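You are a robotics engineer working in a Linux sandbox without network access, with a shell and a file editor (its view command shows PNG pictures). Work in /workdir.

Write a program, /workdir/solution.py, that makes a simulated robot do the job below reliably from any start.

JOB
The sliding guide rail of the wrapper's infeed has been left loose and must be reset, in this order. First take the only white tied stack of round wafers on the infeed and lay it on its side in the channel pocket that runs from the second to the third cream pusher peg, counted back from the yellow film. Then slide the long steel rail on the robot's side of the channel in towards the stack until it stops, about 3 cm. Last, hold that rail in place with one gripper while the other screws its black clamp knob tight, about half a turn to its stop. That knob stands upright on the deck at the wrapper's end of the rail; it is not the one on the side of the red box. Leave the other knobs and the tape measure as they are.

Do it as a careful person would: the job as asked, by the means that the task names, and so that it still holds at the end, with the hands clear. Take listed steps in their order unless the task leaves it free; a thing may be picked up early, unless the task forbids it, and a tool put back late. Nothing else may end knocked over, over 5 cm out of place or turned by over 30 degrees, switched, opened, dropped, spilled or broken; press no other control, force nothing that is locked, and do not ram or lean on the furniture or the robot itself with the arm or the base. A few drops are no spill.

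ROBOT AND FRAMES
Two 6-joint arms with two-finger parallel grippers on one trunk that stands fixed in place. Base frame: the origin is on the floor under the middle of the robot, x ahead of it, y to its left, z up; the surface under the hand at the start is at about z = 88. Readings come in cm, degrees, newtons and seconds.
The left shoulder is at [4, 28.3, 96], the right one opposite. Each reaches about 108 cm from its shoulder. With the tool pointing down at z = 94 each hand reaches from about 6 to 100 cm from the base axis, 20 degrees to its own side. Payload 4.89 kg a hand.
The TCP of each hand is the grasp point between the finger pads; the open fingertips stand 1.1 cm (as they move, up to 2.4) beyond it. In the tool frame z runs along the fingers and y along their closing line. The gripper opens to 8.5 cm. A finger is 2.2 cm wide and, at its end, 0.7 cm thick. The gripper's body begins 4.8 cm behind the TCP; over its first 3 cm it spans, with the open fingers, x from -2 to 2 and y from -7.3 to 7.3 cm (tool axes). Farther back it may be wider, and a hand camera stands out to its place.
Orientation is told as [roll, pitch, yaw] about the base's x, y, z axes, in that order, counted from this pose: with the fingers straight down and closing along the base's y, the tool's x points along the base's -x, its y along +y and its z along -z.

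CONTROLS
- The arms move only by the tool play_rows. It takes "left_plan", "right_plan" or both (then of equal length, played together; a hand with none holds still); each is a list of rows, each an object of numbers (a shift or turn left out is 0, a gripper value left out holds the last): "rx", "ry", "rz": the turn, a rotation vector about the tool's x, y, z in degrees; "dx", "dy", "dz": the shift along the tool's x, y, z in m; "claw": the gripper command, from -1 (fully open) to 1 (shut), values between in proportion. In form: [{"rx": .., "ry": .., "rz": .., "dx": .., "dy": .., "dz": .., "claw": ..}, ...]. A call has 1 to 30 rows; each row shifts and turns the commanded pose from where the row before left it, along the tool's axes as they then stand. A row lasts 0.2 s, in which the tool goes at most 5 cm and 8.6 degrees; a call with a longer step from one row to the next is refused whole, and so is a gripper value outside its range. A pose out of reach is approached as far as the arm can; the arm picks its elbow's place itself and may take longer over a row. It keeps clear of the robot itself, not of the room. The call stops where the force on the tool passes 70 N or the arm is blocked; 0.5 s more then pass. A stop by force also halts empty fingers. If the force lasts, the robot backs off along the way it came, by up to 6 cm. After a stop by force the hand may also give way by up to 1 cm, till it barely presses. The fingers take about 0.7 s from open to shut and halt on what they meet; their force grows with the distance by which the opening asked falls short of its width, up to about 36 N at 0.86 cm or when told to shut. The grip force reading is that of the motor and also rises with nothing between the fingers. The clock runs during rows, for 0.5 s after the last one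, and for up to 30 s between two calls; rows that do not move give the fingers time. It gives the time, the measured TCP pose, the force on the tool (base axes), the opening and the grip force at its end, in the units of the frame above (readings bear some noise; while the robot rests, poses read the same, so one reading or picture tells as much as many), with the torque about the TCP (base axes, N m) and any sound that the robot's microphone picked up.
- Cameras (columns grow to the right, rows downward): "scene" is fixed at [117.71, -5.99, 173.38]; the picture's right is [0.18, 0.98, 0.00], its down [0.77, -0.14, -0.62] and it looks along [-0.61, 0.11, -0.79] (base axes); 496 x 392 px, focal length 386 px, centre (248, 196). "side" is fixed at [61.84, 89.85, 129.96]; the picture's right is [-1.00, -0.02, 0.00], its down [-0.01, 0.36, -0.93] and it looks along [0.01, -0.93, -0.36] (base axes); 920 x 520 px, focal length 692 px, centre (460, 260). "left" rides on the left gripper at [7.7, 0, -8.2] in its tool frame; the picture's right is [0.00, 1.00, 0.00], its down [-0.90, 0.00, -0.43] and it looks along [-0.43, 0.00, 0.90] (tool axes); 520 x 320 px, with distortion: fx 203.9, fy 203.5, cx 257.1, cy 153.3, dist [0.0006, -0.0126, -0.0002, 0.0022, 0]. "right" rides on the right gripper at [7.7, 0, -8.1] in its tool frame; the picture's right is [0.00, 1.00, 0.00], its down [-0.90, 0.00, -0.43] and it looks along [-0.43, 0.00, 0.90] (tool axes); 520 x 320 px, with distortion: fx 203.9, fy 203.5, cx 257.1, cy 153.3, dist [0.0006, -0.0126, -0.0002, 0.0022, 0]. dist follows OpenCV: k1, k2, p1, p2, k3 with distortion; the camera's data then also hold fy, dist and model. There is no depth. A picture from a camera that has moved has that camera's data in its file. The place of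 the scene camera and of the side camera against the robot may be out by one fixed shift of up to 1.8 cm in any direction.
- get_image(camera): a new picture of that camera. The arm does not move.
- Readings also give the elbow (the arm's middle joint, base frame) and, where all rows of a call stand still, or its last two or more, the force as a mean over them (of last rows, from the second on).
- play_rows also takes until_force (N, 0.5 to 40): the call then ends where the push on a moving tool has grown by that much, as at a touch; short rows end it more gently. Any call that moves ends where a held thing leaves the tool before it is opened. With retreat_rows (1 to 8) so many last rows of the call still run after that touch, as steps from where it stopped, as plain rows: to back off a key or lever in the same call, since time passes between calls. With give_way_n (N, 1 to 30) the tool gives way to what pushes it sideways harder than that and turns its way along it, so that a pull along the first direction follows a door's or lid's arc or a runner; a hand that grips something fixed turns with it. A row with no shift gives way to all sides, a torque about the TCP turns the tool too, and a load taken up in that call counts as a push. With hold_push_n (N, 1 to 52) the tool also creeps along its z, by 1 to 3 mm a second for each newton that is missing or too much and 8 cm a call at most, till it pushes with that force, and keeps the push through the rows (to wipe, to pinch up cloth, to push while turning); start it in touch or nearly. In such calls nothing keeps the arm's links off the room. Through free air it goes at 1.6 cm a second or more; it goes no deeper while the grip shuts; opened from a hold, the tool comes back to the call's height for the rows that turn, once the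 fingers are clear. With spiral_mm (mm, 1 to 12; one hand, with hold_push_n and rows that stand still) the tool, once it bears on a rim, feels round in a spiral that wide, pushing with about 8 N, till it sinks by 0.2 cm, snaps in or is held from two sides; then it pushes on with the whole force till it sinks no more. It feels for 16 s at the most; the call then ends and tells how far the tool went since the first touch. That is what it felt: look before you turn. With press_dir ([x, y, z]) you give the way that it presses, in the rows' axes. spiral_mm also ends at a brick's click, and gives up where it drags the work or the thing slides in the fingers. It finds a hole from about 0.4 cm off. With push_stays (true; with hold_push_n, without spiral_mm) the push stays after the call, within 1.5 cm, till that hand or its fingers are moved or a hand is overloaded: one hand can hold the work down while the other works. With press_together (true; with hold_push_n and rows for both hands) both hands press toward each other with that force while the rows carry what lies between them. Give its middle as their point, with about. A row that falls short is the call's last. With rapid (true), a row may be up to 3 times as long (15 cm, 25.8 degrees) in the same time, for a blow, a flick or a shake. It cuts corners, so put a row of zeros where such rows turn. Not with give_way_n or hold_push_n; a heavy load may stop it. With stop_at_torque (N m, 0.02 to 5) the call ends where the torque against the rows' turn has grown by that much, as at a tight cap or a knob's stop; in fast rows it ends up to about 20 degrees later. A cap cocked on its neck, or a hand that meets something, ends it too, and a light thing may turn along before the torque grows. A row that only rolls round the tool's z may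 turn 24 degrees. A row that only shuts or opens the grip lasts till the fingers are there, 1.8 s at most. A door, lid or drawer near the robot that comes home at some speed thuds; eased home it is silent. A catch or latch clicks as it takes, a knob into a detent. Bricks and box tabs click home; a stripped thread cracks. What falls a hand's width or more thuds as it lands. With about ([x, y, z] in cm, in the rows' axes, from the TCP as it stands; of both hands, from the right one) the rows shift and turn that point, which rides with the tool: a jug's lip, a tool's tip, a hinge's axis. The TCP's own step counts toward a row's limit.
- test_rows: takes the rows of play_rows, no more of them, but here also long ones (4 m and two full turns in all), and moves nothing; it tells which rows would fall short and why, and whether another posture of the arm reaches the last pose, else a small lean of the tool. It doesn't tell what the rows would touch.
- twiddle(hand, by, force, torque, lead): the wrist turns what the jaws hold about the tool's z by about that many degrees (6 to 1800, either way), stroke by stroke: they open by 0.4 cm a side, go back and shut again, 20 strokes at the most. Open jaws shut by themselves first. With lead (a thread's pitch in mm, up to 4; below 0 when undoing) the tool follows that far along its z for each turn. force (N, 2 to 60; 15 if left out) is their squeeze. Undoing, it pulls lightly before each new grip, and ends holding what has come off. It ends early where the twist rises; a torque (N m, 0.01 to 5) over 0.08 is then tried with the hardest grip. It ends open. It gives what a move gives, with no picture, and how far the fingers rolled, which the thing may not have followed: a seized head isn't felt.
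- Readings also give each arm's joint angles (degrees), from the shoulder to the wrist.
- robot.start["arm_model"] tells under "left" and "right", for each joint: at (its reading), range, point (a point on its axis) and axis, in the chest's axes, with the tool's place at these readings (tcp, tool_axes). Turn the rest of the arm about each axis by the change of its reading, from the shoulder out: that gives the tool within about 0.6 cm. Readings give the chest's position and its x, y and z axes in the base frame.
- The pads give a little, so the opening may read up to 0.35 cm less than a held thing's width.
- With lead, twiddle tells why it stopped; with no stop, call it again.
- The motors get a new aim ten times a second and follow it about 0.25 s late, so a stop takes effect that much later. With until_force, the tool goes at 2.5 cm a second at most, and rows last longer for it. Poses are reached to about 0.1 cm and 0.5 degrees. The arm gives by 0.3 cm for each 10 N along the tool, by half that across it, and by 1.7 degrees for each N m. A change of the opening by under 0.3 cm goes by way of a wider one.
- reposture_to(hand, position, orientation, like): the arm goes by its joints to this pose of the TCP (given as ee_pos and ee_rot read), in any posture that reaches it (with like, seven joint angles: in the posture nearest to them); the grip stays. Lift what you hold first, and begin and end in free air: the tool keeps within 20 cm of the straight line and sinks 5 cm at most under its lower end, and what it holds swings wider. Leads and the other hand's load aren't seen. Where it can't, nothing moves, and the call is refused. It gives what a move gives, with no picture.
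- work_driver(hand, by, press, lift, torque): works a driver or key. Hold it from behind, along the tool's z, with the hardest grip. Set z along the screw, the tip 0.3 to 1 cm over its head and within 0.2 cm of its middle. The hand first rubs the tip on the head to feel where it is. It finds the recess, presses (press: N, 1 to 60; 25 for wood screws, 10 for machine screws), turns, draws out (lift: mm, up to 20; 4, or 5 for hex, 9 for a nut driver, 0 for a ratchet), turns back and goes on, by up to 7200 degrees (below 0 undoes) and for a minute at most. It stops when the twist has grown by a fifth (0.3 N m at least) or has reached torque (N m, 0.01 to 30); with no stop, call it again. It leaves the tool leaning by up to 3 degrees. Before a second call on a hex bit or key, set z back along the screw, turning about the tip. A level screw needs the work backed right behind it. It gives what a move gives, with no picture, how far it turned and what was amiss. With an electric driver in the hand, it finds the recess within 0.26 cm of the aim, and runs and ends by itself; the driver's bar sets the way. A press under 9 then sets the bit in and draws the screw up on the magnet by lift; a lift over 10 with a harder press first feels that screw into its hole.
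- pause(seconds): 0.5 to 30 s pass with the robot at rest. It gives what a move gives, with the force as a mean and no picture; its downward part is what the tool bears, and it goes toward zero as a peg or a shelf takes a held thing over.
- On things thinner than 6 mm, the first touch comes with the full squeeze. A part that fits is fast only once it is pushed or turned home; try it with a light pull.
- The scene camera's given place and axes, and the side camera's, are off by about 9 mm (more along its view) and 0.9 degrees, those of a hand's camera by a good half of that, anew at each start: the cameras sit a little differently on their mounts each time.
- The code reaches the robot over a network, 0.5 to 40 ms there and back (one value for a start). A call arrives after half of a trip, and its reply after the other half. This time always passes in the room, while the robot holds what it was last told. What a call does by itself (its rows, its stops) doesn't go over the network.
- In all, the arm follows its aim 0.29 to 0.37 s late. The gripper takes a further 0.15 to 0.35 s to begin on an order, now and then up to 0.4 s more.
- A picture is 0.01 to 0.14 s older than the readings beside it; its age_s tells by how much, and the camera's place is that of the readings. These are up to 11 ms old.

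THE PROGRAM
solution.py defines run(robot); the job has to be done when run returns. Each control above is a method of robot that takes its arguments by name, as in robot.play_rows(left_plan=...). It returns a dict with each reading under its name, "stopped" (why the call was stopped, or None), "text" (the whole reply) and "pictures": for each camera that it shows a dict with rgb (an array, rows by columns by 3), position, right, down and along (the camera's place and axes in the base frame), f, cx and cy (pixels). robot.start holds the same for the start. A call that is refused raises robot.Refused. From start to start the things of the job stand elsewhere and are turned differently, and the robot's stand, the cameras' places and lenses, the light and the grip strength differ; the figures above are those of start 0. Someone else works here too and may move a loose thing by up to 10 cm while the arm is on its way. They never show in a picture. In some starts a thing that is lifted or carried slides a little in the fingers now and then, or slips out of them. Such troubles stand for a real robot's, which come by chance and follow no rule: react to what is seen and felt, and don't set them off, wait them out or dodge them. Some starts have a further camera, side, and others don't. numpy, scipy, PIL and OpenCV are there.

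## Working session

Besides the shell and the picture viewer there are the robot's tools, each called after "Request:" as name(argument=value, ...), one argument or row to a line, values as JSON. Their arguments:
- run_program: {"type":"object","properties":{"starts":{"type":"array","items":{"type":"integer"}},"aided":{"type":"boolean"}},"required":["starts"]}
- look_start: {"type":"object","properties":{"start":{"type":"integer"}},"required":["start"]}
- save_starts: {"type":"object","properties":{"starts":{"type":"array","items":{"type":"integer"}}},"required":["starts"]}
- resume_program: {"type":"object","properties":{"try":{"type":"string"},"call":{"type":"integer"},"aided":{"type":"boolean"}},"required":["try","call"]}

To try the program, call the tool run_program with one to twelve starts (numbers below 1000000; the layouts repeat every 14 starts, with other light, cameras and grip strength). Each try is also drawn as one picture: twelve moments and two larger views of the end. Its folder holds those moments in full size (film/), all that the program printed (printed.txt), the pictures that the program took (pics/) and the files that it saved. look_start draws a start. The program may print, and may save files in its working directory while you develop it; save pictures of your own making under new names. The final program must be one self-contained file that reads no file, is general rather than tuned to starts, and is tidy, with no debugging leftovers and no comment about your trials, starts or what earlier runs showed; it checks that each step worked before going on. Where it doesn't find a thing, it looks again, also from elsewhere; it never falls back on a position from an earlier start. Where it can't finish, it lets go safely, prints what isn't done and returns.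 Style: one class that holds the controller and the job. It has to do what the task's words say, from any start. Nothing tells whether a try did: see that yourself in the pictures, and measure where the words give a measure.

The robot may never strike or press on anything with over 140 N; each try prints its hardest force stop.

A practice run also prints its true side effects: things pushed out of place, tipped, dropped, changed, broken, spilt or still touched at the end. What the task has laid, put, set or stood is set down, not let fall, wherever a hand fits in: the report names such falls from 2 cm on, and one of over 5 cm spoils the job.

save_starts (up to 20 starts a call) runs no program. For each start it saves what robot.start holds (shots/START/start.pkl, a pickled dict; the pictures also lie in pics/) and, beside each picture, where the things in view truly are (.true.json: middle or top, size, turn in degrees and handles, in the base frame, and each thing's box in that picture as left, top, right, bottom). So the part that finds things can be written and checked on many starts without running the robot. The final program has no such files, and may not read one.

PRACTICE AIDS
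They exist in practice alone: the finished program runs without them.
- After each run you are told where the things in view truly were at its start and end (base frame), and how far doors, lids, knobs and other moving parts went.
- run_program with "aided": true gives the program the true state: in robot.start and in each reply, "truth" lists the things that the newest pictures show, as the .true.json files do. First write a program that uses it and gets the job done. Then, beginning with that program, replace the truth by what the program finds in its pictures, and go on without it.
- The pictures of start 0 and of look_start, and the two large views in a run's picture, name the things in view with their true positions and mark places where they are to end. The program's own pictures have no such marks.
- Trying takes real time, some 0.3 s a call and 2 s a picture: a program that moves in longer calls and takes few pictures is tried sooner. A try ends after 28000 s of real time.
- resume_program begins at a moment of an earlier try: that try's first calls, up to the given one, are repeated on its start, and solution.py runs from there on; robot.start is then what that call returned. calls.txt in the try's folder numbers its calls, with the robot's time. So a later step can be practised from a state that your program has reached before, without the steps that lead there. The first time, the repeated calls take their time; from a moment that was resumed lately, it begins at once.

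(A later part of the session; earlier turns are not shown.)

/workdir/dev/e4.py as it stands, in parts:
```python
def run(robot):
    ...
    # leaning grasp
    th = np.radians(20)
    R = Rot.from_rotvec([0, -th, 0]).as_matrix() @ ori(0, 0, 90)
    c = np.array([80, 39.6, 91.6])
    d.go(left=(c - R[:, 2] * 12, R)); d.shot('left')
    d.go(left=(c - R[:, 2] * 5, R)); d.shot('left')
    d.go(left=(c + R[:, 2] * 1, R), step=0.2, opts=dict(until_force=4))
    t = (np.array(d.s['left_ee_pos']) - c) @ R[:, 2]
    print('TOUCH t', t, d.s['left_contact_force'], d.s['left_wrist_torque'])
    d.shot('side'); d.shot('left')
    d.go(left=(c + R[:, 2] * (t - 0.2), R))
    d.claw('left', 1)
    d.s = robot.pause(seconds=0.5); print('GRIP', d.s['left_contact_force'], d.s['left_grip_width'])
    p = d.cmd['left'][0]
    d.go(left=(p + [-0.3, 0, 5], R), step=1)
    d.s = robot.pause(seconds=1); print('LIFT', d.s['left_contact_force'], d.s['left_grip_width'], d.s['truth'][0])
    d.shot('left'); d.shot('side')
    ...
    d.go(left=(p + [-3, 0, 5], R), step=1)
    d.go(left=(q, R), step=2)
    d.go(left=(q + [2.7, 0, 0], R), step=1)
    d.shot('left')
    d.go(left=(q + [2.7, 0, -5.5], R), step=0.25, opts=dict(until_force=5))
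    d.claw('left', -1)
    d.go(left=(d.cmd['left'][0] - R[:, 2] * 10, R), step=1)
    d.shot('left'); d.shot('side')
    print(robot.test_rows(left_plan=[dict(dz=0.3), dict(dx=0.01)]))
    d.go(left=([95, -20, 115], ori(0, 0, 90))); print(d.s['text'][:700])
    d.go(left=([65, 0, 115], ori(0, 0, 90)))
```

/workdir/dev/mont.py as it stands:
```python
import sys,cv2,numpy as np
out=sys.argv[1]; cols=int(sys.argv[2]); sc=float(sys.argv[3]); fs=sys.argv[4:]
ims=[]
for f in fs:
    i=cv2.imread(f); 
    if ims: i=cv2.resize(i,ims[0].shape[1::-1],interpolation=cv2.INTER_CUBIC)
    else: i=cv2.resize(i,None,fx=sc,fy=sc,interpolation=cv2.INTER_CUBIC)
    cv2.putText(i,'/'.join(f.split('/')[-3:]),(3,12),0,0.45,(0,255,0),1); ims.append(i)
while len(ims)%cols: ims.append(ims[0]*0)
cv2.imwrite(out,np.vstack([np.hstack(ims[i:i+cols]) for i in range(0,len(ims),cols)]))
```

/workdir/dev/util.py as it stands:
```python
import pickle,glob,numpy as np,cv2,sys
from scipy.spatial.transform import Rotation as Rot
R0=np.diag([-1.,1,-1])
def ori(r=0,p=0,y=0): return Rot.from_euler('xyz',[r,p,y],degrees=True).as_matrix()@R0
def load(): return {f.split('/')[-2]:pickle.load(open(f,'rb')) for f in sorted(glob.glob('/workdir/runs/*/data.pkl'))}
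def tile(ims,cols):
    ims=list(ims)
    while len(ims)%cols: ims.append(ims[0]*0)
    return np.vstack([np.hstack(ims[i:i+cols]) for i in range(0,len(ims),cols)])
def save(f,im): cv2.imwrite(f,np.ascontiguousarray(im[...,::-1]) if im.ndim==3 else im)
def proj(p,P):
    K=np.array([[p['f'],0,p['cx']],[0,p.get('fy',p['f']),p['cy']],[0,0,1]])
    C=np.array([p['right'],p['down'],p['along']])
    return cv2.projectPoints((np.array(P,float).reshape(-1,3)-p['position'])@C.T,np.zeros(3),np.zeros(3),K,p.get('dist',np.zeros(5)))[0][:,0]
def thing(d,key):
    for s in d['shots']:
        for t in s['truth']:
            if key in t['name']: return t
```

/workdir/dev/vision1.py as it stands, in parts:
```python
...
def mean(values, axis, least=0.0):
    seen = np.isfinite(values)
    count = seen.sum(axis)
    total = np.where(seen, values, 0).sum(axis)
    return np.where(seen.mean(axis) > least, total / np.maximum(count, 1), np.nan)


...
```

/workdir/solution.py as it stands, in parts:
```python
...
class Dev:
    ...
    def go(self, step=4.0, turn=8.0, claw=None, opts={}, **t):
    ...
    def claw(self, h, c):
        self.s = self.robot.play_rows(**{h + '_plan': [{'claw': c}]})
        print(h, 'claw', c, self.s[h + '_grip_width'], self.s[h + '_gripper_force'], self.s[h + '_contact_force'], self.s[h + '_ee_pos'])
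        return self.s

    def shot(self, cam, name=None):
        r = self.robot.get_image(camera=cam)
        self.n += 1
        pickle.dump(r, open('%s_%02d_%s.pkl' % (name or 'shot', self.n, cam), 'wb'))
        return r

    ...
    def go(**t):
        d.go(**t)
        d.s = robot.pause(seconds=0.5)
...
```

```bash
cd /workdir && head -c 700 shots/0/pics/000_side.true.json; cat > /tmp/v.py <<'E'
import sys,json; sys.path.insert(0,'/workdir/dev')
from util import *
ims=[]
for n in range(20):
    s=pickle.load(open(f'shots/{n}/start.pkl','rb'))
    tr={}
    for f in glob.glob(f'shots/{n}/pics/*.true.json'):
        j=json.load(open(f))
        for t in (j if isinstance(j,list) else j.get('things',[])): tr[t['name']]=t
    c=lambda t:np.round(t.get('centre',t.get('middle',t.get('top',[0,0])))[:2],1) if not np.isscalar(t.get('centre',t.get('middle',t.get('top',[0,0])))) else None
    k=[t for nm,t in tr.items() if 'head' in nm]
    st=[t for nm,t in tr.items() if 'stack' in nm and 'goal' not in nm and 'pocket' not in nm]
    tp=[t for nm,t in tr.items() if 'tape' in nm]
    print(n,c(k[0]) if k else None,(c(st[0]),st[0].get('yaw',st[0].get('turn'))) if st else None,c(tp[0]) if tp else None,np.round(s['pictures']['side']['position']) if 'side' in s['pictures'] else '', np.round(s['right_ee_pos']))
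E
python /tmp/v.py
```

```text
{"time_s": 0.0, "things": [{"name": "fanned tied wafer stack", "centre": [80.0, 39.6, 91.6], "size": [9.0, 7.4, 7.4], "yaw": -90.0, "tilt": 2, "foot_top_z": [87.8, 95.4], "box": [204, 390, 318, 520]}, {"name": "head feed pocket", "top": [80.0, -8.7, 88.0], "size": [19.6, 7.8], "yaw": -90.0}, {"name": "sliding guide rail", "centre": [69.7, 41.2, 90.3], "handles": [[69.8, 5.0, 91.0]], "moves": "slides", "axis": [-1.0, 0.0, 0.0], "now": 3.0, "shut_open": [0.0, 3.0], "box": [323, 184, 496, 520]}, {"name": "head clamp knob", "centre": [62.8, -35.0, 90.6], "handles": [[62.8, -35.0, 90.9]], "moves": "turns", "axis": [0.0, 0.0, 1.0], "pivot": [62.8, -35.0, 88.0], "now": 170.0, "shut_open": [0.0, 1800 [80.  -8.7] (array([80. , 39.6]), -90.0) [47.  17.6] [ 62.  90. 130.] [ 51. -23. 121.]
1 [85.  -8.7] (array([83.4, 36.8]), -134.0) [69.6 35. ] [ 68.  86. 136.] [ 45. -15. 119.]
2 [ 85.  -13.7] (array([84.6, 35.9]), -4.0) [52.  26.5] [ 75.  86. 129.] [ 52. -30. 120.]
3 [85.  -8.7] (array([83.6, 37.8]), 93.0) [45.4 35. ] [  0.  83. 130.] [ 43. -20. 123.]
4 [ 80.  -13.7] (array([78.1, 24. ]), 9.0) [47.  20.7] [ 13.  69. 125.] [ 51. -23. 120.]
5 [ 80.  -18.7] (array([79.5, 19.4]), 0.0) [47.  14.3] [ 54.  80. 119.] [ 46. -32. 125.]
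6 [ 80.  -13.7] (array([80. , 34.6]), -90.0) [35.5 30.2] [ 15. 103. 155.] [ 51. -28. 121.]
7 [ 75.  -13.7] (array([75. , 34.6]), -90.0) [42.  24.3] [ 56.  85. 131.] [ 41. -24. 126.]
8 [80.  -8.7] (array([79.1, 33.6]), -71.0) [41.5 35. ] [ 76. 118. 146.] [ 37. -13. 127.]
9 [ 80.  -13.7] (array([78.7, 24.4]), -175.0) [47.  24.8] [139.  25. 134.] [ 44. -19. 123.]
10 [ 80.  -13.7] (array([78.5, 12. ]), 57.0) [32.3 29.7] [ 86.  80. 124.] [ 51. -28. 117.]
11 [ 75.  -13.7] (array([73.4, 33.7]), -99.0) [42.  47.9] [ 34.  81. 132.] [ 52. -22. 119.]
12 [ 75.  -18.7] (array([73.2, 19.4]), 99.0) [35.6 24.4] [ 48.  76. 134.] [ 51. -28. 119.]
13 [ 75.  -18.7] (array([75. , 29.6]), -90.0) [31.8 24.5] [  7.  65. 121.] [ 51. -28. 119.]
14 [80.  -8.7] (array([80. , 39.6]), -90.0) [47.  17.6] [ 63.  88. 136.] [ 50. -25. 123.]
15 [85.  -8.7] (array([83.4, 36.8]), -134.0) [69.6 35. ] [ 34.  81. 132.] [ 52. -21. 121.]
16 [ 85.  -13.7] (array([84.6, 35.9]), -4.0) [52.  26.5] [ 66.  83. 139.] [ 49. -28. 123.]
17 [85.  -8.7] (array([83.6, 37.8]), 93.0) [45.4 35. ] [ 76. 119. 148.] [ 52. -20. 120.]
18 [ 80.  -13.7] (array([78.1, 24. ]), 9.0) [47.  20.7] [ 77.  80. 135.] [ 40. -25. 127.]
19 [ 80.  -18.7] (array([79.5, 19.4]), 0.0) [47.  14.3] [ 12. 100. 141.] [ 49. -27. 124.]
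```

```bash
cd /workdir && python dev/mont.py /tmp/m.png 2 0.85 shots/9/pics/000_side.png shots/13/pics/000_side.png; python - <<'E'
import pickle,numpy as np
for n in (9,13):
    p=pickle.load(open(f'/workdir/shots/{n}/start.pkl','rb'))['pictures']['side']
    print({k:np.round(v,3) for k,v in p.items() if k!='rgb' and not isinstance(v,str)})
E
```

```text
{'position': array([138.88,  24.59, 134.36]), 'right': array([-0.274,  0.962,  0.   ]), 'down': array([ 0.328,  0.093, -0.94 ]), 'along': array([-0.904, -0.257, -0.341]), 'f': np.float64(714.3), 'cx': np.float64(460.0), 'cy': np.float64(260.0), 'age_s': np.float64(0.032)}
{'position': array([  6.99,  65.15, 121.17]), 'right': array([-0.789, -0.614,  0.   ]), 'down': array([-0.132,  0.17 , -0.976]), 'along': array([ 0.6  , -0.77 , -0.216]), 'f': np.float64(714.3), 'cx': np.float64(460.0), 'cy': np.float64(260.0), 'age_s': np.float64(0.101)}
```

View /tmp/m.png

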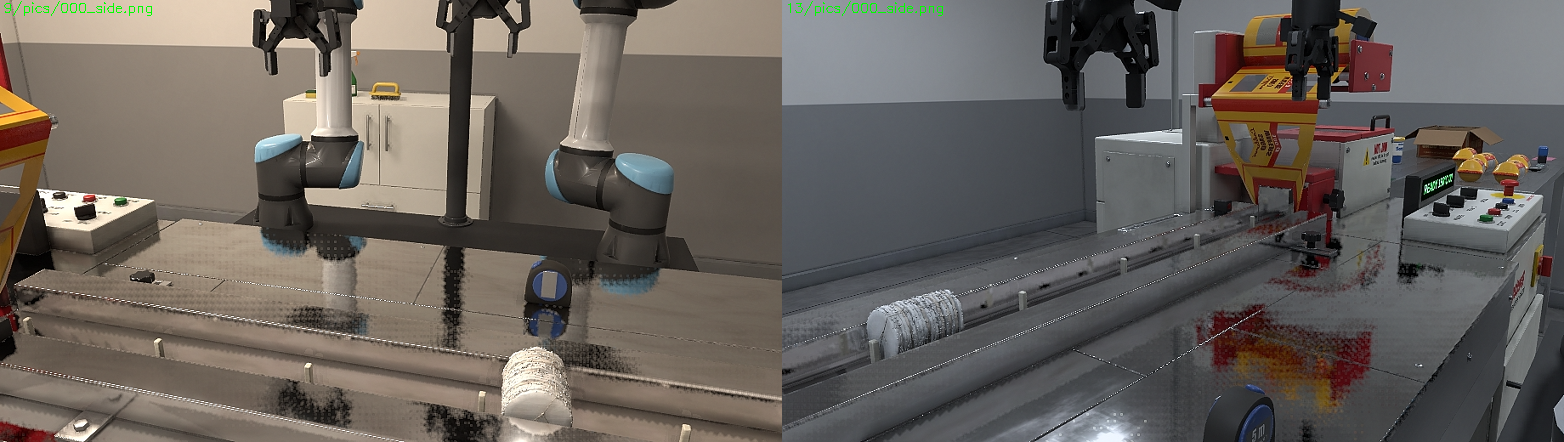

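```bash
cd /workdir && python - <<'E'
import pickle,numpy as np
def tri(obs):
    A=np.zeros((3,3));b=np.zeros(3)
    for n,u,v,off in obs:
        p=pickle.load(open(f'/workdir/shots/{n}/start.pkl','rb'))['pictures']['side']
        d=p['along']+p['right']*(u-p['cx'])/p['f']+p['down']*(v-p['cy'])/p['f']; d/=np.linalg.norm(d)
        M=np.eye(3)-np.outer(d,d); A+=M; b+=M@(p['position']-np.array(off))
    return np.linalg.solve(A,b).round(1)
print(tri([(9,65,141,(80,-40,88)),(13,637,121,(75,-45,88)),(0,456,60,(80,-35,88))]))
print(tri([(13,500,121,(75,-45,88)),(0,308,62,(80,-35,88))]))
print('red plate front',tri([(13,668,80,(75,-45,88)),(0,468,25,(80,-35,88))]))
E
```

```text
[-14.9  -8.6  29.8]
[11.2 -4.  29.8]
red plate front [-17.7 -13.3  36.4]
```

```bash
cd /workdir
cat > main.py <<'E'
"""Resets the sliding guide rail on the infeed of a flow wrapper.

Lengths are in cm, angles in degrees and forces in N. Places are told in the deck frame: its origin lies
on the chain slot at deck height, x points across the channel away from the robot, y away from the film
and z up. A pose is a place with the tool's axes; a stack is x, y, z, yaw and pitch of its middle.
"""
from types import SimpleNamespace

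import cv2
import numpy as np
from scipy.ndimage import map_coordinates
from scipy.optimize import least_squares
from scipy.spatial.transform import Rotation

HANDS = ('left', 'right')
ACROSS, ALONG, UP = np.eye(3)

# The machine's parts and the stack.
DECK_Z = 88.0
SLOT_HALF, FAR_WALL = 0.7, 4.1
RAIL_WIDTH, RAIL_HEIGHT, RAIL_TRAVEL = 6.5, 4.5, 3.0
PEG_HALF, PEG_HEIGHT = (0.5, 0.3), 3.8
KNOB_RADIUS, KNOB_HEIGHT, KNOB_LOBES, LOBE_DEPTH = 1.77, 3.6, 7, 0.15
STACK_RADIUS, STACK_HALF = 3.7, 4.5

# The gripper: how far its tips stand beyond the TCP by opening, and a finger's thickness by height.
FULL_OPENING = 8.5
TIP_REACH = ((0.0, 3.3, 6.5, 7.3, 8.5), (2.4, 2.33, 1.78, 1.54, 1.1))
FINGER_PROFILE = ((0.0, 0.6, 0.75, 3.8, 4.15, 4.5), (0.7, 0.7, 1.3, 1.3, 2.0, 3.1))
# Edges of an open finger's pad that its camera sees (first point, last point, samples), from the pad's face.
PAD_OUTLINE = (((1.065, 0.50, 0.82), (1.065, 0.10, 0.82), 4),
               ((0.80, -0.134, 0.82), (-0.70, -0.134, 0.82), 8),
               ((-1.017, -0.043, 0.32), (-1.017, -0.043, -2.48), 14),
               ((1.065, 0.647, 0.22), (1.065, 0.647, 0.67), 4))
# Convex parts of one half of the open gripper, as tool y and z.
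GRIPPER_PARTS = (((4.1, 0.9), (5.2, 0.9), (5.7, 0.2), (5.9, -3.2), (4.1, -3.2)),
                 ((4.4, -2.9), (7.8, -3.3), (7.8, -6.0), (2.2, -6.0)),
                 ((0.0, -4.7), (2.6, -4.7), (3.5, -6.0), (0.0, -6.0)))

# How the job is done.
LOOK_X, LOOK_Z = -7.0, 19.0
LANE_X, CARRY_Z = -2.8, 8.4
LAY_X, LAY_LEAN = -0.5, 21.0
TOUCH_FORCE = 5.0


def steps(low, high, step):
    return np.arange(low, high + step / 2, step)


def grid(*ranges):
    return np.stack(np.meshgrid(*ranges, indexing='ij'), -1)


def unit(vectors):
    return vectors / (np.linalg.norm(vectors, axis=-1, keepdims=True) + 1e-9)


def seen_mean(values, axis, least=0.0):
    """Mean of the finite values; NaN where no more than the share `least` of them is finite."""
    seen = np.isfinite(values)
    total = np.where(seen, values, 0).sum(axis)
    return np.where(seen.mean(axis) > least, total / np.maximum(seen.sum(axis), 1), np.nan)


def tool_axes(roll=0.0, pitch=0.0, yaw=0.0):
    return Rotation.from_euler('xyz', [roll, pitch, yaw], degrees=True).as_matrix() @ np.diag([-1.0, 1.0, -1.0])


def half_turn(angle):
    """The angle folded into -90 to 90."""
    return (angle + 90) % 180 - 90


class RailReset:
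    """The controller and the job."""

    def __init__(self, robot):
        self.robot = robot
        self.state = robot.start
        self.origin, self.axes = DECK_Z * UP, np.eye(3)
        self.aims = {hand: self.measured(hand) for hand in HANDS}
        self.mounts = {hand: np.zeros(6) for hand in HANDS}
        self.hidden = {}
        self.views = []
        self.film = self.pegs = self.pocket = self.rail_edge = self.carrier = None

    # ---------------------------------------------------------------- motion

    def to_base(self, points):
        return self.origin + np.asarray(points, float) @ self.axes.T

    def to_deck(self, points):
        return (np.asarray(points, float) - self.origin) @ self.axes

    def measured(self, hand):
        """The hand's pose in the base frame."""
        return np.array(self.state[hand + '_ee_pos'], float), tool_axes(*self.state[hand + '_ee_rot'])

    def pose(self, hand):
        """The hand's commanded pose in the deck frame."""
        place, tool = self.aims[hand]
        return self.to_deck(place), self.axes.T @ tool

    def opening(self, hand):
        return self.state[hand + '_grip_width']

    def rows(self, hand, goal, count):
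        """Rows that take the hand straight to the goal."""
        place, tool = self.pose(hand)
        shift = (goal[0] - place) / count / 100
        turn = Rotation.from_matrix(tool.T @ goal[1]).as_rotvec() / count
        shifts = [shift @ tool @ Rotation.from_rotvec(index * turn).as_matrix() for index in range(count)]
        keys = ('dx', 'dy', 'dz', 'rx', 'ry', 'rz')
        return [dict(zip(keys, np.r_[local, np.degrees(turn)].tolist())) for local in shifts]

    def move(self, goals, stride=4.0, **options):
        """Moves each hand straight to its goal pose; tells whether nothing ended the move early."""
        count = 1
        for hand, goal in goals.items():
            place, tool = self.pose(hand)
            angle = np.degrees(Rotation.from_matrix(tool.T @ goal[1]).magnitude())
            count = max(count, int(np.ceil(max(np.linalg.norm(goal[0] - place) / stride, angle / 8))))
        plans = {hand + '_plan': self.rows(hand, goal, count) for hand, goal in goals.items()}
        for first in range(0, count, 30):
            self.state = self.robot.play_rows(**{name: rows[first:first + 30] for name, rows in plans.items()},
                                              **options)
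            if self.state['stopped'] or 'out of reach' in self.state['text']:
                self.settle(*goals)
                return False
        self.aims.update({hand: (self.to_base(place), self.axes @ tool) for hand, (place, tool) in goals.items()})
        return True

    def shift(self, hand, offset, stride=4.0, **options):
        place, tool = self.pose(hand)
        return self.move({hand: (place + offset, tool)}, stride, **options)

    def feel(self, hand, goal, force=TOUCH_FORCE):
        """Moves gently towards the goal till something is touched; returns how far it fell short."""
        self.move({hand: goal}, 0.5, until_force=force)
        return np.linalg.norm(goal[0] - self.pose(hand)[0])

    def settle(self, *hands):
        """Lets the arms come to rest and takes the hands' measured poses as the commanded ones."""
        self.state = self.robot.pause(seconds=0.5)
        self.aims.update({hand: self.measured(hand) for hand in hands})

    def reachable(self, hand, goal):
        reply = self.robot.test_rows(**{hand + '_plan': self.rows(hand, goal, 4)})
        return 'every row is in reach' in reply['text']

    def grip(self, hand, opening):
        self.state = self.robot.play_rows(**{hand + '_plan': [{'claw': 1 - 2 * opening / FULL_OPENING}]})

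    def holds(self, hand, width):
        return abs(self.opening(hand) - width) < 0.45

    def release(self, hand, opening=FULL_OPENING):
        """Lets go and draws the fingers straight back."""
        self.grip(hand, opening)
        self.shift(hand, -8 * self.pose(hand)[1][:, 2], 1.5)
        self.grip(hand, FULL_OPENING)
        self.settle(hand)

    @staticmethod
    def overhead(y, x=LOOK_X):
        return np.array([x, y, LOOK_Z]), tool_axes()

    def parked(self, hand):
        """A pose that is clear of the machine and of the other arm's work."""
        return self.overhead(self.film + (90 if hand == 'left' else 25), -28)

    # ---------------------------------------------------------------- cameras

    def add_view(self, hand, picture):
        rgb = picture['rgb'].astype(np.float32)
        self.views.append(SimpleNamespace(hand=hand, picture=picture, rgb=rgb, grey=rgb.mean(axis=2)))
        return self.views[-1]

    def look(self, goals):
        """Takes the open hands to the goals and returns a view from each."""
        self.move(goals)
        self.settle(*goals)
        views = [self.add_view(hand, self.robot.get_image(camera=hand)['pictures'][hand]) for hand in goals]
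        return [self.add_layers(view) for view in views] if self.hidden else views

    @staticmethod
    def camera_pose(picture, mount):
        axes = np.array([picture['right'], picture['down'], picture['along']], float)
        place = np.array(picture['position'], float) + mount[:3] @ axes
        return place, Rotation.from_rotvec(mount[3:], degrees=True).as_matrix() @ axes

    @staticmethod
    def lens(picture, points):
        """Pixels of points that are given in the camera's axes."""
        depth = np.maximum(points[..., 2], 1e-3)
        x, y = points[..., 0] / depth, points[..., 1] / depth
        k1, k2, p1, p2, k3 = picture.get('dist', np.zeros(5))
        r2 = np.minimum(x * x + y * y, 3.0)
        gain = 1 + r2 * (k1 + r2 * (k2 + r2 * k3))
        u = x * gain + 2 * p1 * x * y + p2 * (r2 + 2 * x * x)
        v = y * gain + 2 * p2 * x * y + p1 * (r2 + 2 * y * y)
        return np.stack([picture['cx'] + picture['f'] * u, picture['cy'] + picture.get('fy', picture['f']) * v], -1)

    def project(self, picture, mount, points):
        place, axes = self.camera_pose(picture, mount)
        return self.lens(picture, (points - place) @ axes.T)

    def pixels(self, view, points):
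        return self.project(view.picture, self.mounts[view.hand], self.to_base(points))

    def eye(self, view):
        return self.to_deck(self.camera_pose(view.picture, self.mounts[view.hand])[0])

    @staticmethod
    def sample(image, pixels):
        return map_coordinates(image, [pixels[..., 1], pixels[..., 0]], order=1, mode='constant', cval=np.nan)

    def read(self, view, layer, points):
        return self.sample(getattr(view, layer), self.pixels(view, points))

    def calibrate(self, hand):
        """Finds how the hand's camera really sits on its mount from the outline of the finger pads."""
        start = self.robot.start
        picture, tcp, tool = start['pictures'][hand], start[hand + '_ee_pos'], tool_axes(*start[hand + '_ee_rot'])
        points, ahead = [], []
        for first, last, count in PAD_OUTLINE:
            for side in (1, -1):
                edge = (np.linspace(first, last, count) + ALONG * start[hand + '_grip_width'] / 2) * [1, side, 1]
                points.append(edge)
                ahead.append(edge + 0.01 * side * (edge[-1] - edge[0]))
        points, ahead = (tcp + np.vstack(part) @ tool.T for part in (points, ahead))

        def outline(mount):
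            pixels = self.project(picture, mount, points)
            return pixels, unit(self.project(picture, mount, ahead) - pixels)[:, ::-1] * [-1, 1]

        grey = cv2.GaussianBlur(np.max([view.grey for view in self.views if view.hand == hand], axis=0), (0, 0), 0.7)
        level = np.log(grey + 20)
        place, axes = self.camera_pose(picture, np.zeros(6))
        shifts = grid(steps(-1.2, 1.2, 0.1), steps(-1.2, 1.2, 0.1), steps(-2.6, 2.6, 0.2)).reshape(-1, 1, 3)
        pixels, normals = self.lens(picture, (points - place) @ axes.T - shifts), outline(np.zeros(6))[1]
        contrast = self.sample(level, pixels + 2 * normals) - self.sample(level, pixels - 2 * normals)
        mount = np.r_[shifts[np.nan_to_num(contrast).clip(-0.4, 0.4).mean(axis=1).argmax(), 0], 0, 0, 0]
        offsets, spread = steps(-3, 3, 0.1), np.array([0.3, 0.3, 0.7, 0.3, 0.3, 0.3])
        for _ in range(2):
            pixels, normals = outline(mount)
            probes, step = pixels[:, None] + offsets[:, None] * normals[:, None], 0.7 * normals[:, None]
            rise = np.nan_to_num(self.sample(grey, probes + step) - self.sample(grey, probes - step))
            weight = np.maximum(rise - 0.6 * rise.max(axis=1, keepdims=True), 0) + 1e-9
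            edges = pixels + normals * (weight @ offsets / weight.sum(axis=1))[:, None]
            mount = least_squares(lambda m: np.r_[((outline(m)[0] - edges) * normals).sum(axis=1) / 0.8, m / spread],
                                  mount, loss='soft_l1').x
        self.mounts[hand] = mount

        mask = np.zeros(grey.shape, np.uint8)
        for part in GRIPPER_PARTS:
            for side in (1, -1):
                corners = tcp + np.array([(x, side * y, z) for x in (-1.4, 1.4) for y, z in part]) @ tool.T
                hull = cv2.convexHull(self.project(picture, mount, corners).round().astype(np.int32))
                cv2.fillConvexPoly(mask, hull, 1)
        self.hidden[hand] = cv2.dilate(mask, np.ones((7, 7), np.uint8)) > 0

    def add_layers(self, view):
        """Adds maps of brightness, cream tint, rib direction and wafer texture; NaN behind the gripper."""
        def blur(image, sigma):
            return cv2.GaussianBlur(np.ascontiguousarray(image, np.float32), (0, 0), sigma)

        free = np.where(self.hidden[view.hand], np.nan, 1).astype(np.float32)
        level, colour = np.log(view.grey + 10), np.log(view.rgb + 10)
        view.level = level * free
        view.cream = (colour[..., 1] - 0.25 * colour[..., 0] - 0.75 * colour[..., 2]) * free
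        fine = blur(level, 0.6) - blur(level, 2.5)
        slope = (cv2.Sobel(fine, -1, 1, 0, scale=0.125) + 1j * cv2.Sobel(fine, -1, 0, 1, scale=0.125)) ** 2
        view.ribs = (blur(slope.real, 1.2) + 1j * blur(slope.imag, 1.2)) / (blur(abs(slope), 1.2) + 0.012 ** 2) * free
        level = blur(level, 0.5)
        crest = cv2.morphologyEx(level, cv2.MORPH_CLOSE, cv2.getStructuringElement(cv2.MORPH_ELLIPSE, (5, 5)))
        grooves = blur(np.minimum(crest - level, 0.15), 2)
        view.wafer = (grooves / 0.05).clip(0, 1) * ((crest - np.nanmedian(view.level) + 0.1) / 0.4).clip(0, 1) * free
        return view

    # ---------------------------------------------------------------- finding things

    @staticmethod
    def climb(score, start, spans, rounds=5):
        """Best parameters near the start and their score, by ever finer grids."""
        best, spans = np.array(start, float), np.array(spans, float)
        for _ in range(rounds):
            trials = best + grid(*[np.linspace(-span, span, 5 if span else 1) for span in spans]).reshape(-1, len(best))
            values = np.nan_to_num(score(trials), nan=-1.0)
            best, spans = trials[values.argmax()], spans / 2
        return best, values.max()

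    @staticmethod
    def peaks(trials, values, count, apart):
        """The best few trials that lie apart from each other."""
        values, found = np.nan_to_num(values, nan=-1.0), []
        for _ in range(count):
            found.append(trials[values.argmax()])
            values = np.where(np.linalg.norm(trials[:, :2] - found[-1][:2], axis=1) < apart, -2.0, values)
        return found

    def align_with_slot(self, views, xs, angles):
        """Lays the deck frame on the dark chain slot; tells whether it was seen."""
        best = -np.inf, None, None
        for angle in angles:
            turn = Rotation.from_euler('z', angle, degrees=True).as_matrix()
            points = grid(xs, steps(-45, 55, 1.0), [0.0])[:, :, 0] @ turn.T
            level = np.hstack([self.read(view, 'level', points) for view in views])
            darker = np.minimum(level[:-24], level[24:] + 0.2) - level[6:-18]
            score = np.nan_to_num(seen_mean(darker.clip(-0.2, 0.9), 1, 0.15))
            if score.max() > best[0]:
                edge = np.nan_to_num(seen_mean(np.diff(level[score.argmax():][:8], axis=0), 1))
                weight = np.maximum(0.5 * edge.min() - edge, 0) + 1e-9
                near_edge = xs[score.argmax()] + 0.05 + 0.1 * weight @ np.arange(7) / weight.sum()
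                best = score.max(), turn @ ACROSS * (near_edge + SLOT_HALF), turn
        if best[0] < 0.25:
            return False
        self.origin, self.axes = self.to_base(best[1]), self.axes @ best[2]
        return True

    def film_mouth(self, views):
        """Where along the channel the yellow film comes down to it, or None; its mirror images lie lower."""
        points = grid([0.0], steps(-110, 20, 1.0), steps(5, 12, 0.5))[0]
        shares = []
        for view in views:
            red, green, blue = np.moveaxis(view.rgb, 2, 0)
            yellow = (red > 50) & (blue < 0.45 * red) & (green > 0.55 * red) & (green < 0.98 * red)
            shares.append(np.nan_to_num(self.sample(yellow.astype(np.float32), self.pixels(view, points))).mean(axis=1))
        covered = np.convolve(np.max(shares, axis=0), np.ones(3) / 3, 'same') > 0.25
        return points[covered, 0, 1].max() if covered.any() else None

    def peg_score(self, views, feet):
        body = feet[..., None, :] + np.linspace(0.25, 1, 6)[:, None] * UP * PEG_HEIGHT
        top = body[..., -1:, :]
        scores = []
        for view in views:
            side = 0.95 * unit(np.cross(UP, feet - self.eye(view)))[..., None, :]
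            middle, one, other = (self.read(view, 'cream', body + k * side) for k in (0, 1, -1))
            tint = ((middle - np.maximum(one, other)) / 0.06).clip(-1, 1)
            inner = self.read(view, 'level', top + grid([-0.25, 0.25], [-0.15, 0.15], [0]).reshape(-1, 3))
            outer = self.read(view, 'level', top + [[0.9, 0, 0], [0, 0.7, 0], [0, -0.7, 0], [-0.9, 0, 0]])
            shine = ((inner.mean(axis=-1, keepdims=True) - outer) / 0.4).clip(-1, 1)
            scores.append(0.6 * tint.mean(axis=-1) + 0.4 * shine.mean(axis=-1))
        return seen_mean(np.array(scores), 0)

    def find_pegs(self, views):
        """The evenly spaced pegs, counted back from the film; None unless the first three show."""
        ys = steps(self.film - 2, self.film + 130, 0.1)
        score = np.nan_to_num(self.peg_score(views, ys[:, None] * ALONG))
        trials = grid(steps(0, 1, 0.004), steps(15, 30, 0.02)).reshape(-1, 2)
        chains = ys[0] + (trials[:, :1] + np.arange(8)) * trials[:, 1:]
        pegs = chains[np.interp(chains[:, :5], ys, score).sum(axis=1).argmax()]
        return pegs if np.interp(pegs[:3], ys, score).min() > 0.2 else None

    def find_rail_edge(self, views):
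        """x of the sliding rail's inner face from the two edges of its top, or None."""
        xs = steps(-16.5, -2.5, 0.05)
        points = grid(xs, steps(self.pegs[1] - 10, self.pegs[3], 1.0), [RAIL_HEIGHT])[:, :, 0]
        level = np.hstack([self.read(view, 'level', points) for view in views])
        edge = np.nan_to_num(seen_mean(np.minimum(abs(level[4:] - level[:-4]), 0.15), 1))
        edge, width = np.convolve(edge, np.hanning(9), 'same'), round(RAIL_WIDTH / 0.05)
        score = np.sqrt(edge[width:] * edge[:-width])
        return xs[2 + width + score.argmax()] if score.max() > 1.3 * np.median(score) else None

    def knob_score(self, view, trials):
        """How well an upright star knob at each x, y and turn fits the view."""
        around = np.linspace(0, 2 * np.pi, 6 * KNOB_LOBES, endpoint=False)
        radius = KNOB_RADIUS + LOBE_DEPTH * np.cos(KNOB_LOBES * around)
        normal = around + np.arctan2(LOBE_DEPTH * KNOB_LOBES * np.sin(KNOB_LOBES * around), radius)
        centre = (trials * [1, 1, 0] + KNOB_HEIGHT * UP)[:, None]

        def ray(angles):
            angles = angles + np.radians(trials[:, 2:])
            return np.stack([np.cos(angles), np.sin(angles), np.zeros_like(angles)], -1)

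        rim, out = centre + radius[:, None] * ray(around), 0.14 * ray(normal)
        edge = self.read(view, 'level', rim + out) - self.read(view, 'level', rim - out)
        face = self.read(view, 'level', centre + np.resize([0.5, 1.25, 1.25], len(around))[:, None] * ray(around))
        rough = np.minimum(abs(face - face.mean(axis=-1, keepdims=True)) / 0.3, 1)
        return np.tanh(edge / 0.25).mean(axis=-1) - rough.mean(axis=-1)

    def knob_in(self, view, xs, ys):
        trials = grid(xs, ys, np.arange(4) * 90 / KNOB_LOBES).reshape(-1, 3)
        fits = [self.climb(lambda near: self.knob_score(view, near), start, [0.3, 0.3, 12])
                for start in self.peaks(trials, self.knob_score(view, trials), 4, 1.0)]
        return max(fits, key=lambda fit: fit[1])

    def find_knob(self):
        """x and y of the clamp knob behind the rail's end, confirmed from right above it."""
        x = self.rail_edge - RAIL_WIDTH - 3.5
        for dx, dy in ((3, 14), (6, 10), (0, 18), (3, 30)):
            view, = self.look({'right': (np.array([x + dx, self.pegs[0] + dy, 15]), tool_axes())})
            knob, score = self.knob_in(view, steps(x - 2.5, x + 2, 0.2), steps(self.pegs[0] + 2, self.pegs[1] + 8, 0.2))
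            if score > 0:
                view, = self.look({'right': (np.array([knob[0] + 3, knob[1], 12]), tool_axes())})
                knob, score = self.knob_in(view, knob[0] + steps(-1, 1, 0.2), knob[1] + steps(-1, 1, 0.2))
                if score > 0.12:
                    return knob[:2]
        raise RuntimeError('the clamp knob was not found')

    def stack_score(self, views, stacks):
        """How well each stack fits the views: ribs across its axis, and an outline with none beyond."""
        yaw, pitch = np.radians(stacks[:, 3:]).T
        axis = np.stack([np.cos(yaw) * np.cos(pitch), np.sin(yaw) * np.cos(pitch), -np.sin(pitch)], -1)[:, None, None]
        centre = stacks[:, None, None, :3]
        along = np.linspace(-0.9, 0.9, 9)[:, None, None] * STACK_HALF * axis
        both, sweep = np.array([[-1], [1]]), np.radians(np.linspace(-57, 57, 7))[:, None]
        ends = both[:, None] * axis
        scores = []
        for view in views:
            sight = self.eye(view) - centre
            side = unit(np.cross(axis, sight))
            front = np.cross(side, axis)
            arc = centre + STACK_RADIUS * (np.cos(sweep) * front + np.sin(sweep) * side)
            skin = self.pixels(view, arc + along)
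            wafer = self.sample(view.wafer, skin)
            expected = -(unit(np.gradient(skin, axis=-2)) @ [1, -1j]) ** 2
            ribs = seen_mean(wafer * self.sample(view.ribs, skin) * expected, (1, 2))
            score = 0.4 * seen_mean(wafer, (1, 2), 0.7) + 0.6 * abs(ribs) * np.exp(-(np.angle(ribs) / 0.6) ** 2)
            graze = np.minimum(STACK_RADIUS / (sight * front).sum(axis=-1, keepdims=True), 1)
            flanks = graze * front + np.sqrt(1 - graze ** 2) * both * side
            for rim, out in ((centre + along + STACK_RADIUS * flanks, flanks), (arc + STACK_HALF * ends, ends)):
                step = self.read(view, 'level', rim - 0.25 * out) - self.read(view, 'level', rim + 0.25 * out)
                score += 0.25 * seen_mean(np.tanh(step / 0.3) - self.read(view, 'wafer', rim + 0.6 * out), (1, 2))
            scores.append(score)
        return seen_mean(np.array(scores), 0)

    def fit_stack(self, views, guess):
        """The stack near the guess and its score; it lies flat on the deck unless it clearly does not."""
        def score(trials):
            return self.stack_score(views, trials)

        flat = self.climb(score, [*guess[:2], STACK_RADIUS, guess[3], 0], [1, 1, 0, 10, 0])
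        free = self.climb(score, guess, [0.8, 0.8, 1.2, 8, 12], 3)
        perched = free[1] > flat[1] + 0.1 and free[0][2] > STACK_RADIUS + 0.8
        return free if perched else flat

    def stack_in(self, views):
        """The stack if the views show it on the infeed, else None."""
        spots = grid(steps(-30, 12, 1.0), steps(self.film + 5, self.film + 150, 1.0), [6.5]).reshape(-1, 3)
        patch = spots[:, None] + grid(steps(-2, 2, 1.0), steps(-2, 2, 1.0), [0]).reshape(-1, 3)
        texture = seen_mean(np.array([seen_mean(self.read(view, 'wafer', patch), 1, 0.7) for view in views]), 0)
        around = grid(steps(-3, 3, 1.0), steps(-3, 3, 1.0), STACK_RADIUS + np.array([0, 2.3, RAIL_HEIGHT]),
                      steps(-90, 75, 15), [0]).reshape(-1, 5)
        trials = np.vstack([around + [*spot[:2], 0, 0, 0] for spot in self.peaks(spots, texture, 3, 5.0)])
        stack, score = self.fit_stack(views, self.peaks(trials, self.stack_score(views, trials), 1, 0)[0])
        return stack if score > 0.4 else None

    def hand_for(self, y):
        return 'left' if self.to_base(y * ALONG)[1] > 0 else 'right'

    def look_at_channel(self, y, x=LOOK_X):
        """A view from above the channel at y, taken by the nearer hand while the other keeps clear."""
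        hand = self.hand_for(y)
        other = HANDS[hand == 'left']
        self.move({other: self.parked(other)})
        return self.look({hand: self.overhead(max(y, self.pegs[1]), x)})[0]

    def find_stack(self, near):
        """The stack and a view from right above it; the search begins at the given y."""
        spots = [(near, LOOK_X), *((y, x) for x in (LOOK_X, LOOK_X - 14) for y in self.pegs[1:6] + 10)]
        for y, x in spots:
            for _ in range(3):
                view = self.look_at_channel(y, x)
                stack = self.stack_in([view])
                if stack is None:
                    break
                if abs(stack[1] - y) < 6:
                    return stack, view
                y, x = stack[1], min(stack[0] - 1, LOOK_X + 3)
        raise RuntimeError('the wafer stack was not found')

    def survey(self):
        """Finds the channel, the film, the pegs and the rail; returns about where along them the stack lies."""
        for hand in HANDS:
            self.add_view(hand, self.robot.start['pictures'][hand])
        for x, spread, yaw in ((62, 0, -25), (56, 12, -40), (68, -6, -50)):
            self.look({'left': (np.array([x, 34 + spread, 28]), tool_axes()),
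                       'right': (np.array([x, -8, 28]), tool_axes())})
            self.look({'left': (np.array([x - 2, 20, 30]), tool_axes(pitch=-12)),
                       'right': (np.array([x - 4, -18, 30]), tool_axes(pitch=-20, yaw=yaw))})
            for hand in HANDS:
                self.calibrate(hand)
            views = [self.add_layers(view) for view in self.views[2:]]
            if self.align_with_slot(views, steps(55, 100, 0.1), steps(-10, 10, 1)):
                self.film = self.film_mouth(views)
                if self.film is not None:
                    break
                self.origin, self.axes = DECK_Z * UP, np.eye(3)
        else:
            raise RuntimeError('the channel and the film were not found')

        views = []
        for x, shift in ((LOOK_X, 0), (LOOK_X + 3, 6), (LOOK_X - 3, -5)):
            for y in (self.film + 50 + shift, self.film + 27 + shift):
                views += self.look({'left': self.overhead(y + 45, x), 'right': self.overhead(y, x)})
            for hand in HANDS:
                self.calibrate(hand)
            if self.align_with_slot(views, steps(-3, 4, 0.1), steps(-1, 1, 0.1)):
                self.pegs = self.find_pegs(views)
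                self.rail_edge = None if self.pegs is None else self.find_rail_edge(views)
                if self.rail_edge is not None:
                    break
        else:
            raise RuntimeError('the pegs and the rail were not found')
        self.pocket = self.pegs[1:3].mean()
        stack = self.stack_in(views)
        return self.pegs[3] if stack is None else stack[1]

    # ---------------------------------------------------------------- the stack

    @staticmethod
    def finger_points(opening):
        """Points on the tips and backs of both fingers, in the tool's axes."""
        heights = np.r_[steps(0, 1.5, 0.25), steps(2, 4.5, 0.3125)]
        thickness = np.r_[0, 0.35, np.interp(heights, *FINGER_PROFILE)]
        depths = np.interp(opening, *TIP_REACH) - np.r_[0, 0, heights]
        return np.array([(x, side * (opening / 2 + y), z) for side in (1, -1) for x in (-1.1, 0, 1.1)
                         for y, z in zip(thickness, depths)])

    def clearance(self, points):
        """Signed distance of each point from the rails and the nearest peg."""
        peg = self.pegs[abs(self.pegs - points[..., 1].mean()).argmin()]
        boxes = [((x, peg, 0), (RAIL_WIDTH / 2, 100, RAIL_HEIGHT))
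                 for x in (self.rail_edge - RAIL_WIDTH / 2, FAR_WALL + RAIL_WIDTH / 2)]
        boxes.append(((0, peg, 0), (*PEG_HALF, PEG_HEIGHT)))
        gaps = [abs(points - centre) - half for centre, half in boxes]
        return np.min([np.linalg.norm(gap.clip(0), axis=-1) + gap.max(axis=-1).clip(max=0) for gap in gaps], axis=0)

    def plan_grasp(self, stack):
        """The pose and opening that reach best round the stack while clear of the rails and pegs."""
        reach = np.interp(2 * STACK_RADIUS, *TIP_REACH)
        trials = grid(steps(-2, 2, 1.0), steps(-0.4, 0.4, 0.1), steps(0.4, 1.2, 0.1)).reshape(-1, 3)
        offsets, (along, aside, depth) = trials - reach * UP, trials.T
        best = -np.inf, None, None
        for opening in (FULL_OPENING, 8.15):
            for lean in steps(-28, 28, 2):
                tool = tool_axes(lean, stack[4], stack[3])
                fingers = np.vstack([self.finger_points(opening), self.finger_points(2 * STACK_RADIUS)])
                room = self.clearance(stack[:3] + (offsets[:, None] + fingers) @ tool.T).min(axis=1)
                slack = opening / 2 - STACK_RADIUS - abs(aside)
                merit = (4 * np.minimum(room, 0.05) + 1.5 * np.minimum(room, 0.25) + 0.3 * np.minimum(room, 0.8)
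                         + 1.2 * slack + 1.5 * np.minimum(depth, 0.7) + 0.5 * depth
                         - 0.04 * abs(along) - 0.002 * abs(lean))
                if merit.max() > best[0]:
                    best = merit.max(), (stack[:3] + tool @ offsets[merit.argmax()], tool), opening
        return best[1:]

    def pick_stack(self, hand, stack, view):
        """Grips the stack; returns its middle in the tool's axes, or None if it has to be found anew."""
        place, tool = self.plan_grasp(stack)[0]
        self.move({hand: (place - 14 * tool[:, 2], tool)})
        closer, = self.look({hand: (place - 8.5 * tool[:, 2], tool)})
        again, score = self.fit_stack([closer], stack)
        if score < 0.35 or np.linalg.norm(again[:3] - stack[:3]) > 1 or abs(again[3] - stack[3]) > 12:
            return None
        stack = self.fit_stack([view, closer], again)[0]
        (place, tool), opening = self.plan_grasp(stack)
        self.grip(hand, opening)
        self.move({hand: (place - 7 * tool[:, 2], tool)}, 1.0)
        if self.feel(hand, (place, tool)) < 0.6:
            self.grip(hand, 0)
            if self.holds(hand, 2 * STACK_RADIUS):
                place, tool = self.pose(hand)
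                return (stack[:3] - place) @ tool * [1, 0, 1]
        self.release(hand, opening)
        return None

    def carry_stack(self, hand, middle):
        """Carries the held stack low along the channel to above the pocket; tells whether it got there."""
        place, picked = self.pose(hand)
        x, y, z = place + picked @ middle
        side = 1 if picked[1, 0] < 0 else -1
        tool = tool_axes(-side * LAY_LEAN, 0, side * 90)
        nearer = 1 if hand == 'left' else -1
        spots = [self.pocket + nearer * offset for offset in (0, 1, 2, 3, self.pegs[1] - self.pegs[0])]
        goal = next((spot for spot in spots
                     if self.reachable(hand, ([LAY_X + 1, spot, CARRY_Z] - tool @ middle, tool))), spots[-1])
        lifted = CARRY_Z if self.rail_edge < x < FAR_WALL and z < STACK_RADIUS + 1 else CARRY_Z + 1.5
        for point, axes, stride in (((x, y, lifted), picked, 1.0), ((LANE_X, y, lifted), tool, 1.0),
                                    ((LANE_X, goal, CARRY_Z), tool, 2.0), ((LAY_X, goal, CARRY_Z), tool, 1.0)):
            if not (self.move({hand: (point - axes @ middle, axes)}, stride) and self.holds(hand, 2 * STACK_RADIUS)):
                return False
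        return True

    def set_down(self):
        """Lowers the stack, if it is still held, till it touches, and lets go."""
        hand, self.carrier = self.carrier, None
        if self.holds(hand, 2 * STACK_RADIUS):
            place, tool = self.pose(hand)
            self.feel(hand, (place * [1, 1, 0] + 3 * UP, tool))
            self.release(hand, 8.15)
        else:
            self.shift(hand, 4 * UP, 1.0)
            self.release(hand)

    def in_pocket(self, stack):
        room = (self.pegs[2] - self.pegs[1]) / 2 - STACK_HALF - 1.2
        return (abs(stack[1] - self.pocket) < room and -1.5 < stack[0] < 1 and stack[2] < STACK_RADIUS + 0.5
                and abs(half_turn(stack[3] - 90)) < 10)

    def lay_stack(self, near):
        """Lays the stack in the pocket, as often as it takes for a picture to show it there."""
        for _ in range(10):
            stack, view = self.find_stack(near)
            if self.in_pocket(stack):
                return stack
            middle = self.pick_stack(view.hand, stack, view)
            if middle is not None:
                self.carrier = view.hand
                self.carry_stack(view.hand, middle)
                self.set_down()
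            near = self.pose(view.hand)[0][1]
            self.shift(view.hand, (LOOK_Z - self.pose(view.hand)[0][2]) * UP)
        raise RuntimeError('the stack could not be laid in the pocket')

    # ---------------------------------------------------------------- the rail and the knob

    def grip_rail(self):
        """Grips the rail from above with the left hand, beside the pocket and between two pegs."""
        tool = tool_axes(yaw=90)
        for offset in (6, 11, 16):
            place = np.array([self.rail_edge - RAIL_WIDTH / 2, self.pegs[2] + offset, RAIL_HEIGHT - 0.3])
            self.move({'left': (place + 12 * UP, tool)})
            self.move({'left': (place + 6 * UP, tool)})
            self.settle('left')
            if self.feel('left', (place, tool)) < 0.4:
                self.grip('left', 0)
                if self.holds('left', RAIL_WIDTH):
                    return
            self.release('left')
        raise RuntimeError('the rail could not be gripped')

    def slide_rail(self):
        """Pushes the rail in to its stop and keeps it there."""
        self.grip_rail()
        place, tool = self.pose('left')
        for force in (28, 35, 40):
            short = self.feel('left', (place + (RAIL_TRAVEL + 1.5) * ACROSS, tool), force)
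            travel = RAIL_TRAVEL + 1.5 - short
            if short > 0.2 and travel > RAIL_TRAVEL - 0.4 and self.holds('left', RAIL_WIDTH):
                return
        raise RuntimeError('the rail went %.1f cm and did not come to its stop' % travel)

    def twist(self, angle, torque):
        """Turns the right hand clockwise till the torque has grown by so much; returns the torque at the end."""
        rows = [{'rz': 7.0}] * round(angle / 7)
        self.state = self.robot.play_rows(right_plan=rows, stop_at_torque=torque)
        return abs(self.state['right_wrist_torque'][2])

    def tighten_knob(self, knob):
        """Turns the knob with the right hand, stroke by stroke, till it goes no further."""
        place, tool = np.array([*knob, KNOB_HEIGHT + 0.4]), tool_axes(yaw=90)
        self.move({'right': (place + 8 * UP, tool_axes())})
        self.move({'right': (place + 6 * UP, tool)})
        self.settle('right')
        self.grip('right', 6.0)
        if self.feel('right', (place, tool)) > 0.4:
            raise RuntimeError('the fingers did not get round the knob')
        self.grip('right', 0)
        if not self.holds('right', 2 * (KNOB_RADIUS + LOBE_DEPTH)):
            raise RuntimeError('the knob could not be gripped')
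        self.twist(196, 0.4)
        torque = self.twist(35, 0.6)
        self.grip('right', 6.0)
        self.settle('right')
        if torque < 0.45:
            raise RuntimeError('the knob did not come tight')

    def let_go(self):
        """Frees both hands and takes them clear of the machine."""
        if self.carrier:
            self.set_down()
        for hand in reversed(HANDS):
            if self.pose(hand)[0][2] < 10:
                self.release(hand, FULL_OPENING if hand == 'left' else min(self.opening(hand) + 2, FULL_OPENING))

    def run(self):
        to_do = ['lay the stack in its pocket', 'slide the rail in', 'tighten the knob']
        try:
            near = self.survey()
            self.lay_stack(near)
            to_do.pop(0)
            knob = self.find_knob()
            self.slide_rail()
            to_do.pop(0)
            self.tighten_knob(knob)
            to_do.pop(0)
        except (RuntimeError, self.robot.Refused) as trouble:
            print('Stopped: %s. Not done: %s.' % (trouble, ', '.join(to_do)))
        self.let_go()


def run(robot):
    RailReset(robot).run()
E
cat > dev/hooks.py <<'E'


# ---- development hooks (never in the final file)
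import inspect, pickle, time
np.set_printoptions(precision=2, suppress=True, linewidth=200)


class Spy:
    def __init__(self, robot, job):
        self._r, self.start, self.Refused, self.job = robot, robot.start, robot.Refused, job
        self.shots, self.log = [], open('log.txt', 'w')
        self.truth = {t['name']: t for t in robot.start.get('truth', [])}

    def __getattr__(self, name):
        def call(**kw):
            r = getattr(self._r, name)(**kw)
            tag = '/'.join(f.function for f in reversed(inspect.stack(0)[1:7]) if f.function not in ('run', '<listcomp>', 'call', 'traced', '<genexpr>', '<module>'))
            if name == 'get_image':
                for t in r.get('truth', []):
                    self.truth[t['name']] = t
                self.shots.append(dict(tag=tag, cam=kw['camera'], pic=r['pictures'][kw['camera']], truth=r.get('truth', [])))
            elif name == 'test_rows':
                print(tag, r['text'][:200], file=self.log)
            else:
                hs = [h for h in HANDS if h + '_plan' in kw]
                print('%6.1f' % r['clock'], tag, {k: v for k, v in kw.items() if 'plan' not in k}, *['%s %s %s F%s T%s w%.2f g%.1f' % (h[0], r[h + '_ee_pos'], r[h + '_ee_rot'], r[h + '_contact_force'], r[h + '_wrist_torque'], r[h + '_grip_width'], r[h + '_gripper_force']) for h in (hs or HANDS)], r['stopped'] or '', 'OUT OF REACH' if 'out of reach' in r['text'] else '', file=self.log)
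                if r['stopped']:
                    print('       TEXT', r['text'][:400].replace('\n', ' | '), file=self.log)
            self.log.flush()
            return r
        return call


def run(robot):
    spy = Spy(robot, None)
    job = RailReset(spy)

    def trace(name):
        f = getattr(job, name)
        def traced(*a, **k):
            t0 = time.process_time()
            r = f(*a, **k)
            x = r
            if name == 'plan_grasp':
                x = (r[0][0] - a[0][:3]) @ r[0][1], Rotation.from_matrix(r[0][1] @ np.diag([-1, 1, -1])).as_euler('xyz', degrees=True), r[1]
            if name in ('fit_stack', 'knob_in'):
                x = job.to_base([*r[0][:2], r[0][2] if name == 'fit_stack' else 0]), r[0][2:], round(float(r[1]), 2)
            if name == 'find_stack':
                x = r[0]
            if name == 'align_with_slot':
                x = r, job.origin, np.degrees(job.axes[1, 0])
            print('   =>', name, x, '(%.1fs)' % (time.process_time() - t0), file=spy.log)
            return r
        setattr(job, name, traced)
    for name in ('align_with_slot', 'film_mouth', 'find_pegs', 'find_rail_edge', 'fit_stack', 'knob_in', 'plan_grasp', 'pick_stack', 'carry_stack', 'in_pocket', 'feel', 'twist'):
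        trace(name)
    try:
        job.run()
    finally:
        pickle.dump(dict(start=dict(robot.start), shots=spy.shots, mounts=job.mounts), open('data2.pkl', 'wb'))
        spy.log.close()
E
cat main.py dev/hooks.py > solution.py && python -c "import solution"
```

```text
(no output)
```

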